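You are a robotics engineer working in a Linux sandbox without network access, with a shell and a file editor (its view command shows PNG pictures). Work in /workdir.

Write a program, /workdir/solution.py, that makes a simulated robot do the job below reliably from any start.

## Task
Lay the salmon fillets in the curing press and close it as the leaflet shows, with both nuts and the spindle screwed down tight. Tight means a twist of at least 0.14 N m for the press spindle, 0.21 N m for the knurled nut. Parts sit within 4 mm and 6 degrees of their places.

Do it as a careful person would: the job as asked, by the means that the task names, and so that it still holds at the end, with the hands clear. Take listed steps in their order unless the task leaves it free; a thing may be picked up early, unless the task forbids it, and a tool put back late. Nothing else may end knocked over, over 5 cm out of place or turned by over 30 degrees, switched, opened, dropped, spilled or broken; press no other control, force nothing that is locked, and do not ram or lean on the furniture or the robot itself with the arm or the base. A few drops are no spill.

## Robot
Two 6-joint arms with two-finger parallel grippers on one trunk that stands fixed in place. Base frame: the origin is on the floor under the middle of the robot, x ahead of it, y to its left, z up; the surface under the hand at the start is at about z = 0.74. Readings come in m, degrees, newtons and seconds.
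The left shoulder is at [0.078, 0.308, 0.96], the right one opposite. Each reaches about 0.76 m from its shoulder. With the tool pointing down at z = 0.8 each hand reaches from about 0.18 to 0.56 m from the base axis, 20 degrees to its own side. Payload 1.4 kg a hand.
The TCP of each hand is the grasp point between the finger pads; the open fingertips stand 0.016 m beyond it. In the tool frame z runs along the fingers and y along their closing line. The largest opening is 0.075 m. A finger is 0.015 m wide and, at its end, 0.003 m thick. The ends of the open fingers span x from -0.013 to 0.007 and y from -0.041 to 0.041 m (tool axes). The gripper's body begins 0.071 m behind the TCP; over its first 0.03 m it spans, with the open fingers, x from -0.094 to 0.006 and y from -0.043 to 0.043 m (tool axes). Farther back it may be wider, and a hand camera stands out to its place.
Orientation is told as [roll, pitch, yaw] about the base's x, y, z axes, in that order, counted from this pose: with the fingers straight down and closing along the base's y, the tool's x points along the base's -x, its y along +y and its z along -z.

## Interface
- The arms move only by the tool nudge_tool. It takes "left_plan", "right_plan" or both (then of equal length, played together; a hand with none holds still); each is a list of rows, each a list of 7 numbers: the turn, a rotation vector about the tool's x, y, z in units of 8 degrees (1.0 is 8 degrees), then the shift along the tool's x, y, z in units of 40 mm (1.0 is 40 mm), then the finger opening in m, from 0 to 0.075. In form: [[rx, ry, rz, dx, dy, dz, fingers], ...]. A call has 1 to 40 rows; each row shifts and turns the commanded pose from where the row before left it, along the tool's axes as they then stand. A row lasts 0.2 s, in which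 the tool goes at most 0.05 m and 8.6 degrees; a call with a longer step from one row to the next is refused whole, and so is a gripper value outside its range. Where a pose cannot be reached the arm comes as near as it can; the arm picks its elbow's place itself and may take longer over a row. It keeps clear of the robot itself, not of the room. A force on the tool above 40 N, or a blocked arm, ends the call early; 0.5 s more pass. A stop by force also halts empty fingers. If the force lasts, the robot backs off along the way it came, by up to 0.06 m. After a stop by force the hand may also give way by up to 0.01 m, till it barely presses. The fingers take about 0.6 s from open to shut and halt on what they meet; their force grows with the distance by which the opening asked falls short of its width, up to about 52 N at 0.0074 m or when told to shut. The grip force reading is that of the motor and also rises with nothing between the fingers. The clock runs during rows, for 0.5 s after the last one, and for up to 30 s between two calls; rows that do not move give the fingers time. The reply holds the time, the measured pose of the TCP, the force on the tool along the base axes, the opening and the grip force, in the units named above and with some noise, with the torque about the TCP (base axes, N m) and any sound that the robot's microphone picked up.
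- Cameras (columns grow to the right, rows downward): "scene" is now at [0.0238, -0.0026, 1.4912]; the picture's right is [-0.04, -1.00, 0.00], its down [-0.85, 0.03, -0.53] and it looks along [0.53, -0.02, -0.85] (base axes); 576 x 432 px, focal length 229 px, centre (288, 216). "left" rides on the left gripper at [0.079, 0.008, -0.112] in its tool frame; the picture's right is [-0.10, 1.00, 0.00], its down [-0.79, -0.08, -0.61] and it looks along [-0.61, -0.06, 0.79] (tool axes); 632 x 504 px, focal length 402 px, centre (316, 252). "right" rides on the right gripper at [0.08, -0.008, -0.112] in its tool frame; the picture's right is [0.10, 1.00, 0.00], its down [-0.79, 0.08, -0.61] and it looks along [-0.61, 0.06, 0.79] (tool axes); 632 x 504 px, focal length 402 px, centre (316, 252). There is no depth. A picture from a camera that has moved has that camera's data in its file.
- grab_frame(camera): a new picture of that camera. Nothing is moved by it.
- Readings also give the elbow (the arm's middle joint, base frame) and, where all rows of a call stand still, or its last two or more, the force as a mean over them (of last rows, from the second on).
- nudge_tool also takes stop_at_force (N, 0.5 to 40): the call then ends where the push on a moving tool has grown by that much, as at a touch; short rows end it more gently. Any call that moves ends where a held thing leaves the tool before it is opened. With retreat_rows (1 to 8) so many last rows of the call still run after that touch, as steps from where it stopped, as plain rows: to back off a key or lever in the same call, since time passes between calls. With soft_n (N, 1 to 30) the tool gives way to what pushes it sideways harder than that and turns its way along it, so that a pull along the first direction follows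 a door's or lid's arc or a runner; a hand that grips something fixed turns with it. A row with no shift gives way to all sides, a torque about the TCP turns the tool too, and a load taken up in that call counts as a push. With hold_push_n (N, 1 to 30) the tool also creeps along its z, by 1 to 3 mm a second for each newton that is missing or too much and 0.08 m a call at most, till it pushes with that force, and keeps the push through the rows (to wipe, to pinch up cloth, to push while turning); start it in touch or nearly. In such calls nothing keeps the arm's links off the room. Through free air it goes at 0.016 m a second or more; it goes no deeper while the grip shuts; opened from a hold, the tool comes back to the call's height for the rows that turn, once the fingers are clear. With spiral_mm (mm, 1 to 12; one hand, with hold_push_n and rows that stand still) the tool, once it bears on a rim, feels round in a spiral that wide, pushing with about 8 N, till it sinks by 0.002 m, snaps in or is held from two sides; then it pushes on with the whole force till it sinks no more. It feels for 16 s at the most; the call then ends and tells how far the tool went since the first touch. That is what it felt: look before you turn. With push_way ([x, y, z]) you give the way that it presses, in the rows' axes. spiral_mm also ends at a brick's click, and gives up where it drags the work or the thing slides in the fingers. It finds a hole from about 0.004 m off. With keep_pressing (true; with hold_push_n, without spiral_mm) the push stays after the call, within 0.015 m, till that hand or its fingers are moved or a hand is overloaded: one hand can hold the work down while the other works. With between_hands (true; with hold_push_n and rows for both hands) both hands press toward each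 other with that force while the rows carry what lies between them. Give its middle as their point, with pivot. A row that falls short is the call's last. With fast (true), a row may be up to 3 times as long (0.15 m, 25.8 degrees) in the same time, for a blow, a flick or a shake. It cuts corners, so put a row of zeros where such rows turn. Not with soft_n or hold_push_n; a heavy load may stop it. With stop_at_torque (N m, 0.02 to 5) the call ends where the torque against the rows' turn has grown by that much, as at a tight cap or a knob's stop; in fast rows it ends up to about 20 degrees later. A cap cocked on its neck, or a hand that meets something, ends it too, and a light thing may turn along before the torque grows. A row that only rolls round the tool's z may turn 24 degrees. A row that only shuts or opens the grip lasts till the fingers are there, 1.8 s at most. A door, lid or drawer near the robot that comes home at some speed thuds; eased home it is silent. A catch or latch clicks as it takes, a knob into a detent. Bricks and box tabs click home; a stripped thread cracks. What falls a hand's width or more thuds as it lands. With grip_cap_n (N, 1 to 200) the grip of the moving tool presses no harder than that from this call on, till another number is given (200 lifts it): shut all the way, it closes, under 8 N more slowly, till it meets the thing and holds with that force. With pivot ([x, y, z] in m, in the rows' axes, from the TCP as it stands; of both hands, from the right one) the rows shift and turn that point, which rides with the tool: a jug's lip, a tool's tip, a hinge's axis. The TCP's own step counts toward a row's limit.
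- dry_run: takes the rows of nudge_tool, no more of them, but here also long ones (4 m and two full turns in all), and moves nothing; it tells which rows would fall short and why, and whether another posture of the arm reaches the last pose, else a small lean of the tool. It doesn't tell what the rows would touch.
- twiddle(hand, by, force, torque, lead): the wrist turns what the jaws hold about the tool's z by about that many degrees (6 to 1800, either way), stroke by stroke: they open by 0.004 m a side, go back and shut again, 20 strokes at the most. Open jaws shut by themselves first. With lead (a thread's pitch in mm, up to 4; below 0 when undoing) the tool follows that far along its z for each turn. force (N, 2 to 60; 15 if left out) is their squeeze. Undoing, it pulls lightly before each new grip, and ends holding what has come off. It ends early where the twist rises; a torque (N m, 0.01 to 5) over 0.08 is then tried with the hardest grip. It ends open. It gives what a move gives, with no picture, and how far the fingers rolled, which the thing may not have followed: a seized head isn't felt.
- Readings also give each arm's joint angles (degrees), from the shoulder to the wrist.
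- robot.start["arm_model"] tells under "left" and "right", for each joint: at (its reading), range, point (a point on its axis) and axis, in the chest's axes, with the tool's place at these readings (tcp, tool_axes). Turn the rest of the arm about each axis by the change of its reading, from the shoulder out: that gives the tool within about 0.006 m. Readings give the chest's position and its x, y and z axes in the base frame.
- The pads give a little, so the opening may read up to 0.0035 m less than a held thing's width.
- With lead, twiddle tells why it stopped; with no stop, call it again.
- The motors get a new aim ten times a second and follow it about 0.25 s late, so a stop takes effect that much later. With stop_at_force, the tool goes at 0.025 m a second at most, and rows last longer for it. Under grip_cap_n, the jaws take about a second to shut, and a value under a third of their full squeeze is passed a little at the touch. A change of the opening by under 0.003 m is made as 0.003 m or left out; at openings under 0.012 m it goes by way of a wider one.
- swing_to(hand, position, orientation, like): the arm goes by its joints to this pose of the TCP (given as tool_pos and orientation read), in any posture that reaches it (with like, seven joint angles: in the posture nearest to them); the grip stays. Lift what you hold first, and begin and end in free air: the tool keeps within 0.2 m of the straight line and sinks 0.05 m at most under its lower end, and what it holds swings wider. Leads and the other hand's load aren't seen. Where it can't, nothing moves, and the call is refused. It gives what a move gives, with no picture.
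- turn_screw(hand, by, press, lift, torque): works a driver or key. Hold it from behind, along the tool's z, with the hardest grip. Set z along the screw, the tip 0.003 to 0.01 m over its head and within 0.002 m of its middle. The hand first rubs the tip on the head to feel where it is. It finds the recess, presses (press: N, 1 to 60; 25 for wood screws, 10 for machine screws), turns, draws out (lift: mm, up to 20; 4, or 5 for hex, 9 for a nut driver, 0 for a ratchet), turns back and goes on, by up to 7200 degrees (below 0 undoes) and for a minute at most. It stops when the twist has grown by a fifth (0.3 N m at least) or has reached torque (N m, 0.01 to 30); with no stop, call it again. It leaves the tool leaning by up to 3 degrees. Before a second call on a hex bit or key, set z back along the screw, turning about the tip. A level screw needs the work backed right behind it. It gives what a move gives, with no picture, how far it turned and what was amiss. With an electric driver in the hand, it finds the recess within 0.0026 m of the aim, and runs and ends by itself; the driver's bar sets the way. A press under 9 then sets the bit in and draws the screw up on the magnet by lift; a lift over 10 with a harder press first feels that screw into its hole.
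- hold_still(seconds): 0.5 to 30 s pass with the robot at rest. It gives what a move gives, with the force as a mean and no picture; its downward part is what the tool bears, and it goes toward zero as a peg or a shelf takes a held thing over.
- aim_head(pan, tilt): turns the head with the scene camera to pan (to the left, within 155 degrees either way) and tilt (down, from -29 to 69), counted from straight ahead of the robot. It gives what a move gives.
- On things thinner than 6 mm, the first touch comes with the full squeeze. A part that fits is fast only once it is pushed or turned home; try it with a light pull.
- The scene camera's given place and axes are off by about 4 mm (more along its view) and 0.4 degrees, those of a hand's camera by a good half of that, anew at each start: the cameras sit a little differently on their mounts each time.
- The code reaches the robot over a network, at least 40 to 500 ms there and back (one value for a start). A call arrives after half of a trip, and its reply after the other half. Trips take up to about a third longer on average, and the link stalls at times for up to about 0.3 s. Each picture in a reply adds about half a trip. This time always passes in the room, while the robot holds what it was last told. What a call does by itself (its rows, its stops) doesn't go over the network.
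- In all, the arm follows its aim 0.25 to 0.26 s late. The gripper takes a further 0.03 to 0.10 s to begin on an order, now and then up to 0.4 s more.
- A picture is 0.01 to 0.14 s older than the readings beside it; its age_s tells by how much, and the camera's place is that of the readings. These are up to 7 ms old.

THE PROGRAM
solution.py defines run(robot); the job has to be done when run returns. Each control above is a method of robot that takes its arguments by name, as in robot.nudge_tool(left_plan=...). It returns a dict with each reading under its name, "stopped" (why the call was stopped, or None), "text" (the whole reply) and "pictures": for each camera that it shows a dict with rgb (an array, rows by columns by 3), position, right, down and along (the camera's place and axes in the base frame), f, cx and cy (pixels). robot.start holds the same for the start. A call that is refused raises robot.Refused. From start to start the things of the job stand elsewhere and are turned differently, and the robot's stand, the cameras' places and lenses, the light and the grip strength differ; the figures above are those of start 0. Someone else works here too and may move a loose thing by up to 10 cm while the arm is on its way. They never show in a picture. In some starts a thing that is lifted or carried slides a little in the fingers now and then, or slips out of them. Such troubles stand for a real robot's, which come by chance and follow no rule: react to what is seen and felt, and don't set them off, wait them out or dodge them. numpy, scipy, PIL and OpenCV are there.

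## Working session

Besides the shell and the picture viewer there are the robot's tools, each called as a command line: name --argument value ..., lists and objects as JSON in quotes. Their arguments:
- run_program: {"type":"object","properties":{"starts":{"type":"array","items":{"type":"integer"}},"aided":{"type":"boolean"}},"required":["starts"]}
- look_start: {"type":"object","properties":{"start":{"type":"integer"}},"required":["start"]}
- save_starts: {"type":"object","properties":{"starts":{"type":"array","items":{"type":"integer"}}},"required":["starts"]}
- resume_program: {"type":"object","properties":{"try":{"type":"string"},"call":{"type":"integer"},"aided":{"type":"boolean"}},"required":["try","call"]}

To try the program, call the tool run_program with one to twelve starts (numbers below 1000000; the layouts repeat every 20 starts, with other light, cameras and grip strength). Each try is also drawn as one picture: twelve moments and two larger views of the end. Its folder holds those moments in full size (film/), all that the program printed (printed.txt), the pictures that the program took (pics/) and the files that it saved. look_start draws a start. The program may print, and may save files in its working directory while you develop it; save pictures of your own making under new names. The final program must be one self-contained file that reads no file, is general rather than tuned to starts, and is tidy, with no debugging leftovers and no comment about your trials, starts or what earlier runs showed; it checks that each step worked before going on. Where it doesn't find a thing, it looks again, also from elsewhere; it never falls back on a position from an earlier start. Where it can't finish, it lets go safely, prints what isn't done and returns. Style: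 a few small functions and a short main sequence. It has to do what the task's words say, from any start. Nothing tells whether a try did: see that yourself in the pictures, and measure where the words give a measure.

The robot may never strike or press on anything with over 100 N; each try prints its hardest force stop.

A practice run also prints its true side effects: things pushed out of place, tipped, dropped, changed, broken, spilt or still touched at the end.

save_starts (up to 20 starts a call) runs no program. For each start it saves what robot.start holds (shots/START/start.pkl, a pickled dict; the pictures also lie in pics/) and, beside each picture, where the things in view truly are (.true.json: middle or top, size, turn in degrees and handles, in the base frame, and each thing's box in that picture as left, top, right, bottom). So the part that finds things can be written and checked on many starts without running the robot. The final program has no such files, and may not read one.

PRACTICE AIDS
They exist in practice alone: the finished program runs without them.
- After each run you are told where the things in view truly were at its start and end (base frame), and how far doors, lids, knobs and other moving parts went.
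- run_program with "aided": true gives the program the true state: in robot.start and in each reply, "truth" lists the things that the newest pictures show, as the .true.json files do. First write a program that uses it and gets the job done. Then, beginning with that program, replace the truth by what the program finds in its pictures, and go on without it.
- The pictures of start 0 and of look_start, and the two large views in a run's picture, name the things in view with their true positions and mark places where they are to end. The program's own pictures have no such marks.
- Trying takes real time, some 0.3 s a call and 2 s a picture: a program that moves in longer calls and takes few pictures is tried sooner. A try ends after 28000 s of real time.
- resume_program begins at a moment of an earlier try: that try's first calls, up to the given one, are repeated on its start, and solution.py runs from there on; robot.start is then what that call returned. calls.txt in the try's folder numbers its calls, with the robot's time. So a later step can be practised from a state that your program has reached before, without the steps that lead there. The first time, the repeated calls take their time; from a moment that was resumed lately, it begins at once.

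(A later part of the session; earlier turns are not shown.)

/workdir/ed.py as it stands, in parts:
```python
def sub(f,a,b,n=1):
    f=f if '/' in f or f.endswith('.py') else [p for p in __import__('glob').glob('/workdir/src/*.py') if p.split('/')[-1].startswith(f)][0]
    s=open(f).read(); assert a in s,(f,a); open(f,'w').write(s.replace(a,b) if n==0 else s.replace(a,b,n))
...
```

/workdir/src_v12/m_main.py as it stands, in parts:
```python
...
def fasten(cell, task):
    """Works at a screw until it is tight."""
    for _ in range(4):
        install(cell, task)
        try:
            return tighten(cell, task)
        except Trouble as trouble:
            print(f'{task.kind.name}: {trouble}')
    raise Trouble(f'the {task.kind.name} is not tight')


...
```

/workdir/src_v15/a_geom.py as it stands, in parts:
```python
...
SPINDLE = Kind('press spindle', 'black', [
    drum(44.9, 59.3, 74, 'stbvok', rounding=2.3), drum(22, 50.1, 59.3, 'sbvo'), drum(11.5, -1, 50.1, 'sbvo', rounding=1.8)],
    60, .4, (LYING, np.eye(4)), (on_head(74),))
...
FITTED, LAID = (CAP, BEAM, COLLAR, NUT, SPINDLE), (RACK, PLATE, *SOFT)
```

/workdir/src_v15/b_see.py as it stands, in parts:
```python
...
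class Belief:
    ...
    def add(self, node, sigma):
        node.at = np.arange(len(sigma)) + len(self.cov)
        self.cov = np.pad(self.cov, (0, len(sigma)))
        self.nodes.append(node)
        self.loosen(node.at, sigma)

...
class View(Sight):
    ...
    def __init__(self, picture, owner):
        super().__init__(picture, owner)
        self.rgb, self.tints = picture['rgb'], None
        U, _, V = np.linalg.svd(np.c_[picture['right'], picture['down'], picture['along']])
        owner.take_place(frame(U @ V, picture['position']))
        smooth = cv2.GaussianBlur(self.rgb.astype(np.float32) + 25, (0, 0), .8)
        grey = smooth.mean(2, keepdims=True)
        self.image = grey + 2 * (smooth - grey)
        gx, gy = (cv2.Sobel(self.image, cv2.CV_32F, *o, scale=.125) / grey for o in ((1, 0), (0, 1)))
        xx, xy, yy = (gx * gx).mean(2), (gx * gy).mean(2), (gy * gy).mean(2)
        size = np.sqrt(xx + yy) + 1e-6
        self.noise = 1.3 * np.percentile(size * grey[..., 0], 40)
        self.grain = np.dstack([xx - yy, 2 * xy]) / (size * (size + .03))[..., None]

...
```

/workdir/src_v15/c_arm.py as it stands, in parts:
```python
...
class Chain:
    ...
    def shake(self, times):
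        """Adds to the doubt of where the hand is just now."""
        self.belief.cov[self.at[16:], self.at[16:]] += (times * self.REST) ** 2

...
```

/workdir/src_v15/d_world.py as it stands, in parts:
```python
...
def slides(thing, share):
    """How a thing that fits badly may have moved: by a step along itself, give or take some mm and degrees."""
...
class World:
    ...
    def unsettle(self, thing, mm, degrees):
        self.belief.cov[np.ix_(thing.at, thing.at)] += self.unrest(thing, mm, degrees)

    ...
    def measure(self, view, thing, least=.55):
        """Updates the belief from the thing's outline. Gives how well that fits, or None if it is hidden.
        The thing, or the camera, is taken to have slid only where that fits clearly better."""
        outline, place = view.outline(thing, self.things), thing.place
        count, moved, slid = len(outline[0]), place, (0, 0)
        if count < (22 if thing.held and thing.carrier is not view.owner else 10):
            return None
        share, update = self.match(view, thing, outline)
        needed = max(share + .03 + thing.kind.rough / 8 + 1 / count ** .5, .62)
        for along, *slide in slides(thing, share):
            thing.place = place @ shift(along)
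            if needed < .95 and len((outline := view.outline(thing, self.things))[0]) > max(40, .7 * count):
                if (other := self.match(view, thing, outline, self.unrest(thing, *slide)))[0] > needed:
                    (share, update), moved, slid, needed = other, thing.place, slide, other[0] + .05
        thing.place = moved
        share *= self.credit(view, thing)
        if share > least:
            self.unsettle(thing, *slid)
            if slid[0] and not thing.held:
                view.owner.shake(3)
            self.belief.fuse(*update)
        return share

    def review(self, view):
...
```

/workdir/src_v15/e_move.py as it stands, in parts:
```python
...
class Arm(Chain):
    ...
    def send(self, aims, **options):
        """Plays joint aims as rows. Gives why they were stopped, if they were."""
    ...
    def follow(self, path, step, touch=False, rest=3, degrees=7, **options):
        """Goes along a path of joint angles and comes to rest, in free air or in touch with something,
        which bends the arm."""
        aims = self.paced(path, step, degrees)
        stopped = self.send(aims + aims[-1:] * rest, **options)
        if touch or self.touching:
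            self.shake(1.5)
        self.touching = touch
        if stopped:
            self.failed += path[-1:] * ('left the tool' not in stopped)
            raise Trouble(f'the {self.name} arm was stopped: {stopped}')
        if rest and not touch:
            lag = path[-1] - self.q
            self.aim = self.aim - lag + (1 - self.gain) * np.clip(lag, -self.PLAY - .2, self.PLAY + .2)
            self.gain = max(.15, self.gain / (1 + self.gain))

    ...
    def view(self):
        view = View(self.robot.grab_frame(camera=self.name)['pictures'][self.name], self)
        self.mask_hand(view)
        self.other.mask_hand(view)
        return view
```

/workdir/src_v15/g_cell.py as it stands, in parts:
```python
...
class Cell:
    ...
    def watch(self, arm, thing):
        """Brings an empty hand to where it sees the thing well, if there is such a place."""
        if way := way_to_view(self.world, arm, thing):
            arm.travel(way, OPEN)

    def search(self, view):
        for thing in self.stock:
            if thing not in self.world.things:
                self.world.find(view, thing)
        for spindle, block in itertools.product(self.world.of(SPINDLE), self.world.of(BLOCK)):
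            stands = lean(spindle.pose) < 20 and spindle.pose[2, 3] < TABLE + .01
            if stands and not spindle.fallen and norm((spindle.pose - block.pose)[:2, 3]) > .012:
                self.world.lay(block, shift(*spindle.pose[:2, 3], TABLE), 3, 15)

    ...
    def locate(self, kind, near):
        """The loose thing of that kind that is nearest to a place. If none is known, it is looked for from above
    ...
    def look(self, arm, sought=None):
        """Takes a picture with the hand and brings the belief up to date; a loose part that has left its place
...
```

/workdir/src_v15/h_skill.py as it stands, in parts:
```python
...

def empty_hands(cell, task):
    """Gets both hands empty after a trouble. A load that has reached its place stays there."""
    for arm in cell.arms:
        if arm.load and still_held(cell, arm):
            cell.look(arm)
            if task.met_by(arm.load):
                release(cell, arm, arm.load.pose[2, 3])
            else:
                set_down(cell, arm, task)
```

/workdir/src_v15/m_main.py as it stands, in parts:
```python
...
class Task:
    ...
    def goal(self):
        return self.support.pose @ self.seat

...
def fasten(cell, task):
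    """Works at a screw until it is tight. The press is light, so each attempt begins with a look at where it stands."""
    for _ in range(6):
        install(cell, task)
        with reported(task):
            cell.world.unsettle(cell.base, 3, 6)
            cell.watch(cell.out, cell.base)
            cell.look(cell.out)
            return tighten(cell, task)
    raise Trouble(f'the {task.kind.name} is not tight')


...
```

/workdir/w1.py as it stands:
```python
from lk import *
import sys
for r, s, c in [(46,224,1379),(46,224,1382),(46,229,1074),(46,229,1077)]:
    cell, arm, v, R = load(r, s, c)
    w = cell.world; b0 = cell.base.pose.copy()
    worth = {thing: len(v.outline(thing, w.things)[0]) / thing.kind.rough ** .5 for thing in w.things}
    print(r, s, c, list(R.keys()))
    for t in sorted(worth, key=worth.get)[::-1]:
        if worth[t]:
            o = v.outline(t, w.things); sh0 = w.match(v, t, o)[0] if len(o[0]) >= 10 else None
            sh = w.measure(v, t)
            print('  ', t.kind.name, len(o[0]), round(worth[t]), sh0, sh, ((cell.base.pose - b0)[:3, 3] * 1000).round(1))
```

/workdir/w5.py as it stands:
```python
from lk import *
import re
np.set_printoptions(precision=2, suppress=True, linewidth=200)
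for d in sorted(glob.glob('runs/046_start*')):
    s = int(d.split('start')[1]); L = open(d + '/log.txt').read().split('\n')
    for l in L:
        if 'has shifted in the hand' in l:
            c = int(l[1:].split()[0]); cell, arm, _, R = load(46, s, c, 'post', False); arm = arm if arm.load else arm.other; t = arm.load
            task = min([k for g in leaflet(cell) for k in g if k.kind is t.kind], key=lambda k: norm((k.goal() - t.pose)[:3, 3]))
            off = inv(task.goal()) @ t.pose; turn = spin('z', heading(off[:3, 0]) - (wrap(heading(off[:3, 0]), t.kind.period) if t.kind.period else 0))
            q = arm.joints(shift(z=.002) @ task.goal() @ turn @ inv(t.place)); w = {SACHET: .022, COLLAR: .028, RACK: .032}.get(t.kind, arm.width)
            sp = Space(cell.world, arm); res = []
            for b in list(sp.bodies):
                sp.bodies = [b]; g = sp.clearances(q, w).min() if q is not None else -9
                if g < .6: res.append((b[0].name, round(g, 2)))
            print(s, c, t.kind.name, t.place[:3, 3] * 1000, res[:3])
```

```bash
cd /workdir && sed -i 's/c = int(l\[1:\].split()\[0\]);/c = max(x for x in looks(46, s) if x <= int(l[1:].split()[0]));/' w5.py && python3 w5.py; ./ev.sh 46 231 700 900; ./lg.sh 46 231 835 870 | cut -c1-160; sed -n 215,300p src/f_plan.py
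```

```text
224 94 drain rack [94.32  0.57  4.13] [('press base', np.float64(0.22))]
224 248 juniper sachet [ 2.73  0.05 19.11] [('salmon fillet', np.float64(-0.12))]
224 281 juniper sachet [-10.72  -0.05  20.73] [('salmon fillet', np.float64(0.27))]
224 312 juniper sachet [14.24 -0.15 16.65] [('salmon fillet', np.float64(-0.4))]
224 752 collar [ 5.09 -0.13 19.57] [('press base', np.float64(-1.16))]
224 783 collar [ 5.85 -0.16 18.62] [('press base', np.float64(-0.58))]
712 col l w28 l0 t20; 748 nut r w30 l0 t10; 760 ! right arm was stopped: stopped in row 5 (right hand): the held thing left the tool; the commanded pose is now the measured one; 764 nut l w30 l0 t54; 814 nut lR w30 l179 t54; > 90 3s; 836 nut l w30 l90 t-0; 847 ! left arm was stopped: stopped in row 8 (left hand): the held thing left the tool; the commanded pose is now the measured one; 853 ! is not where it was; 861 ! has moved; 865 ! is not where it was x3; 894 PULL nut; 896 ! has moved x3
836 l w74.9 nut 0.96 err[1 -1 1] tilt 90/90
836 TAKE nut [433.5 266.8 755.1] left cost 0.6 w30 lean 90 tilt -0 swing 0 open 52 at [0.1 0.2 14.5]
838 l w51.8 nut 0.93 err[2 -1 1] tilt 90/90
840 l w51.8 nut 0.91 err[2 -0 1] tilt 90/90
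842 trim [-0.4 1.4 -0.2]1.4 -> [-1.3 0.2 -0.4]1.4 2 calls
846 l w26.9 nut 0.93 err[1 -1 0] tilt 90/90 inhand [13.2 -0.1 9.8]
847 ! nudge_tool heard: thud, thud | stopped in row 8 (left hand): the held thing left the tool; the commanded pose is now the measured one
847 PRINT knurled nut: the left arm was stopped: stopped in row 8 (left hand): the held thing left the tool; the commanded pose is now the measured one
848 ! nudge_tool heard: thud
850 view r nut dist 0.21 az -129 el 21 2s
853 r w74.9 nut 0.19 err[38 6 -132] tilt 90/0 | low: plate0.5 nut0.2 lemon0.5 cucumb0.2 fillet0.5
853 PRINT knurled nut: the knurled nut is not where it was
857 l w74.5 nut -1.00 err[38 6 -132] tilt 90/0 | low: plate0.3 lemon0.0 cucumb0.0
857 view l nut dist 0.22 az 146 el 49 3s
859 l w74.5 nut 0.58 err[-13 240 -16] tilt 6/0 off [6.4 5 -16.8] turn 0.1 lean 5.7
859 NOT SEATED nut [6.4 5 -16.8] turn 0.1 lean 5.7
859 view l nut dist 0.28 az 112 el 41 3s
861 l w74.5 nut 1.00 err[14 149 -76] tilt 90/0 | low: fillet0.3
861 PRINT knurled nut: the knurled nut has moved
861 view l nut dist 0.28 az 152 el 29 3s
865 l w74.5 nut 0.31 err[14 149 -76] tilt 90/0 | low: nut0.3 fillet0.5
865 PRINT knurled nut: the knurled nut is not where it was
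868 r w74.9 nut -1.00 err[14 149 -76] tilt 90/0
869 view l nut dist 0.34 az 113 el 39 1s
            cost += ((tilt - best) / 45) ** 2 + (tilt < 0) + (swing / 15) ** 2
            cost += rough and tumbled and 8 * way_down(kind, pose, tool)[0]
            found += [Grip(cost, arm, inv(rest) @ site, tool, width, depth, .0004 * abs(swing)) for arm in arms]
    return sorted(found, key=lambda grip: grip.cost)


def best_pose(space, poses, openings, spares, limit=30):
    """The cheapest of these tool poses that has room, and reach for some spare moves: cost, index, opening."""
    arm, best = space.arm, (limit, None, None)
    for cost, i, q in sorted((strain(q), i, q) for i, q in enumerate(map(arm.joints, poses))):
        if cost >= best[0]:
            break
        if all(arm.joints(spare @ poses[i]) is not None for spare in spares):
            best = min([best] + [(cost + space.crowding(q, opening), i, opening) for opening in openings], key=lambda b: b[0])
    return best


def placings(world, arms, thing, pose, task):
    """The grips of a thing that lies at this pose which can bring it to its seat, cheapest and untried first.
    The hand with the spindle had better not stand between it and the hand that watches."""
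    goal, spaces, found = task.goal(), {arm: Space(world, arm, thing) for arm in arms}, []
    turns = [spin('z', turn) for turn in range(0, 360, 180 if thing.kind.period == 180 else 15)]
    swings = [goal @ spin('z', turn) @ inv(goal) @ shift(.003, 0, 0) for turn in (-30, -60) if thing.kind is NUT]
    spares = [shift(.006, 0, task.hover), *swings]
    spares += [shift(.004, 0, task.hover) @ goal @ spin('y', 4 * end) @ inv(goal) for end in ENDS if thing.kind is BEAM]
    for grip in grips(arms, thing.kind, pose):
        space, load = spaces[grip.arm], Thing(thing.kind, inv(grip.tool))
        cost, i, _ = best_pose(space, [goal @ turn @ grip.tool for turn in turns], [grip.width + .003], spares)
        if i is not None and space.open_above(shift(z=task.hover) @ goal @ turns[i] @ grip.tool, grip.width, load):
            final = turns[i] @ grip.tool
            cost += sum(space.crowding(grip.arm.joints(move @ goal @ final), grip.width) for move in swings)
            cost += 6 * max(0, grip.arm.side * (goal @ final)[1, 2]) * (thing.kind is SPINDLE)
            cost += 2 * sum(arm is grip.arm and np.allclose(tried, final, atol=.01) for arm, tried in task.tried)
            found.append(grip._replace(cost=grip.cost + cost, final=final))
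    return sorted(found, key=lambda grip: grip.cost)


def choose(world, thing, pose, options, limit=30):
    """The best of these grips that can take the thing where it lies, if any."""
    spaces, best = {arm: Space(world, arm, thing, pose) for arm in {grip.arm for grip in options}}, None
    turns = [spin('z', turn) for turn in range(0, 360, 360 if sideways(pose) else thing.kind.period or 15)]
    spare = shift(.002, 0, .045 if thing.kind is SPINDLE and lean(pose) < 45 else .02)
    for grip in itertools.takewhile(lambda grip: grip.cost < limit, options):
        space, openings = spaces[grip.arm], [min(grip.width + grip.slant + gap, OPEN) for gap in (.0045, .007, .013, .022)]
        cost, i, opening = best_pose(space, [pose @ turn @ grip.tool for turn in turns], openings, [spare], limit - grip.cost)
        if i is not None and space.open_above(pose @ turns[i] @ grip.tool, opening, None):
            limit = grip.cost + cost
            best = grip._replace(cost=limit, site=turns[i] @ grip.site, tool=turns[i] @ grip.tool, opening=opening)
    return best


# ---------------------------------------------------------------- handier places

def awkward(arm, kind, T):
    """The cost of a place on the table: things lie best at a handy distance, pointing at the shoulder."""
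    way = T[:3, 3] - arm.shoulder
    turn = wrap(bearing(T) - heading(way), 360 if kind is SPINDLE else kind.period or 1)
    return ((norm(way[:2]) - .38) / .08) ** 2 + (turn / 35) ** 2


def elbow_room(world, space, kind, T):
    """The least distance of a thing at T from the table's edge and from other things."""
    skin = apply(T, kind.skin)
    inside = min(cv2.pointPolygonTest(world.rim, p, True) for p in cv2.convexHull(np.float32(skin[:, :2]))[:, 0]) - .005
    return min(inside, .02 * space.gaps(np.c_[skin, np.tile([0, .02], (len(skin), 1))])[1:].min(initial=3))


def free_spot(world, arm, task):
    """The place on the table for the arm's load from which it is best taken to its seat."""
    thing, space, found = arm.load, Space(world, arm), []
    kind = thing.kind
    needed, rest, tipped = way_down(kind, thing.pose, inv(thing.place), (0, 6, -6, 12, -12, 20, -20))
    arms = arm, arm.other
    options = grips(arms, kind, rest, True) if needed else placings(world, arms, thing, shift(z=TABLE) @ rest, task)
    takers = {grip.arm: grip.cost for grip in options[::-1]} or {arm: 0}
    spots = [shift(*arm.shoulder[:2], TABLE) @ spin('z', azimuth) @ shift(radius) @ spin('z', turn) @ rest
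             for radius in np.arange(.3, .66, .035) for azimuth in range(-63, 64, 7) for turn in range(0, 360, 20)]
    places = collections.Counter()
    for T in sorted(spots, key=lambda T: min(cost + awkward(taker, kind, T) for taker, cost in takers.items())):
        tool = T @ inv(rest) @ tipped @ inv(thing.place)
        place = (*T[:2, 3] // .03, bearing(T) // 30 * (kind.period > 0 or sideways(T)))
        q = arm.joints(shift(z=.004) @ tool)
        if places[place] < 3 and strain(q) < 3 and (room := elbow_room(world, space, kind, T)) > .008:
            cost = strain(q) + max(0, 3 - room / .012) ** 2 + space.crowding(q, arm.width + .012)
            if cost < np.inf and space.open_above(shift(z=.02) @ tool, arm.width, thing):
                grip = choose(world, thing, T, options)
```

```bash
cd /workdir && cat ed.py && python3 - <<'EOF'
from ed import *
sub('d_', """        if count < (22 if thing.held and thing.carrier is not view.owner else 10):""",
 """        if count < (22 if thing.kind is SPINDLE and thing.held and thing.carrier is not view.owner else 10):""")
sub('d_', """        The thing, or the camera, is taken to have slid only where that fits clearly better.\"\"\"""",
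 """        The thing, or the camera, is taken to have slid only where that fits clearly better,
        and the base not where what it carries has been seen to stay.\"\"\"""")
sub('d_', """        for along, *slide in slides(thing, share):
""", """        for along, *slide in slides(thing, share) * (share < .45 or thing not in view.steady):
""")
sub('d_', """                view.owner.shake(3)
""", """                view.owner.shake(3)
            elif share > .85:
                view.steady.add(thing.carrier)
""")
sub('b_', """        self.rgb, self.tints = picture['rgb'], None""", """        self.rgb, self.tints, self.steady = picture['rgb'], None, set()""")
sub('e_', """        stopped = self.send(aims + aims[-1:] * rest, **options)
""", """        stopped = self.send(aims + aims[-1:] * rest, **options)
        touch = touch or rest > 0 and norm(self.force) > 16
""")
sub('g_', """    def search(self, view):""", """    def check_base(self):
        \"\"\"Looks where the press stands; it is light and may have been pushed.\"\"\"
        self.world.unsettle(self.base, 3, 6)
        self.watch(self.out, self.base)
        self.look(self.out)

    def search(self, view):""")
sub('m_', """            cell.world.unsettle(cell.base, 3, 6)
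            cell.watch(cell.out, cell.base)
            cell.look(cell.out)
""", """            cell.check_base()
""")
sub('m_', """    \"\"\"Works at a screw until it is tight. The press is light, so each attempt begins with a look at where it stands.\"\"\"""", """    \"\"\"Works at a screw until it is tight.\"\"\"""")
sub('m_', """            empty_hands(cell, task)
            thing = cell.locate(task.kind, task.goal()[:3, 3])
            share""", """            empty_hands(cell, task)
            if task.attempts > 1 and task.kind in FITTED:
                cell.check_base()
            thing = cell.locate(task.kind, task.goal()[:3, 3])
            share""")
EOF
cat build.sh; python3 w1.py | grep -E "^4|base"; ./build.sh x0.py; (time python3 mock.py 17) 2>&1 | tail -8
```

```text
def sub(f,a,b,n=1):
    f=f if '/' in f or f.endswith('.py') else [p for p in __import__('glob').glob('/workdir/src/*.py') if p.split('/')[-1].startswith(f)][0]
    s=open(f).read(); assert a in s,(f,a); open(f,'w').write(s.replace(a,b) if n==0 else s.replace(a,b,n))
def span(f,a,b,new):
    f=f if '/' in f or f.endswith('.py') else [p for p in __import__('glob').glob('/workdir/src/*.py') if p.split('/')[-1].startswith(f)][0]
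    s=open(f).read(); i=s.index(a); j=s.index(b,i) if b else len(s); open(f,'w').write(s[:i]+new+s[j:])
#!/bin/bash
# build.sh [experiment.py]: dev build; with "final" the plain program
cd /workdir
if [ "$1" = final ]; then cat src/*.py > solution.py; else (echo "import os; os.environ['OMP_NUM_THREADS']=os.environ['OPENBLAS_NUM_THREADS']='1'"; cat src/*.py dev.py $1) > solution.py; fi
python3 -c "import ast;ast.parse(open('solution.py').read())" && wc -l solution.py
46 224 1379 ['pre', 'post', 'arm', 'sought', 'shares', 'truth']
   press base 66 168 0.6960284550876122 0.6960284550876122 [-0.1  0.2 -0. ]
46 224 1382 ['pre', 'post', 'arm', 'sought', 'shares', 'truth']
   press base 63 163 0.6979204737182805 0.6979204737182805 [-0. -0. -0.]
46 229 1074 ['pre', 'post', 'arm', 'sought', 'shares', 'truth']
   press base 67 173 0.6861433013612043 0.6861433013612043 [-0.1  0.  -0. ]
46 229 1077 ['pre', 'post', 'arm', 'sought', 'shares', 'truth']
   press base 60 155 0.6164122129320451 0.6164122129320451 [ 0. -0.  0.]
2434 solution.py
Stopped, as the knurled nut is not tight. Not done: knurled nut, knurled nut, press spindle

real	5m45.265s
user	5m41.064s
sys	0m1.138s
```

```bash
cd /workdir && cp -r src src_v16 && ./build.sh final && python3 -m pyflakes solution.py; head -30 solution.py
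```

```text
2256 solution.py
"""Packs the curing press as its leaflet shows and screws it down.

Every part has a small solid model. Its outline is fitted in the pictures, and one Kalman filter keeps the
parts' poses together with the arms' own errors. Grips and paths are chosen by reach and clearance.
Poses are 4x4 matrices in the base frame, lengths are metres (mm in the tables) and angles degrees.
"""
import collections
import contextlib
import copy
import functools
import itertools

import cv2
import numpy as np
from numpy.linalg import inv, norm, solve
from scipy.spatial import KDTree
from scipy.spatial.transform import Rotation

TABLE = .74
UP = np.array([0, 0, 1.])
DOWNWARD = np.diag([-1., 1., -1., 1.])


class Trouble(Exception):
    """A step did not work."""


# ---------------------------------------------------------------- poses

def frame(R=np.eye(3), p=(0, 0, 0)):
python3.13: No module named pyflakes
```

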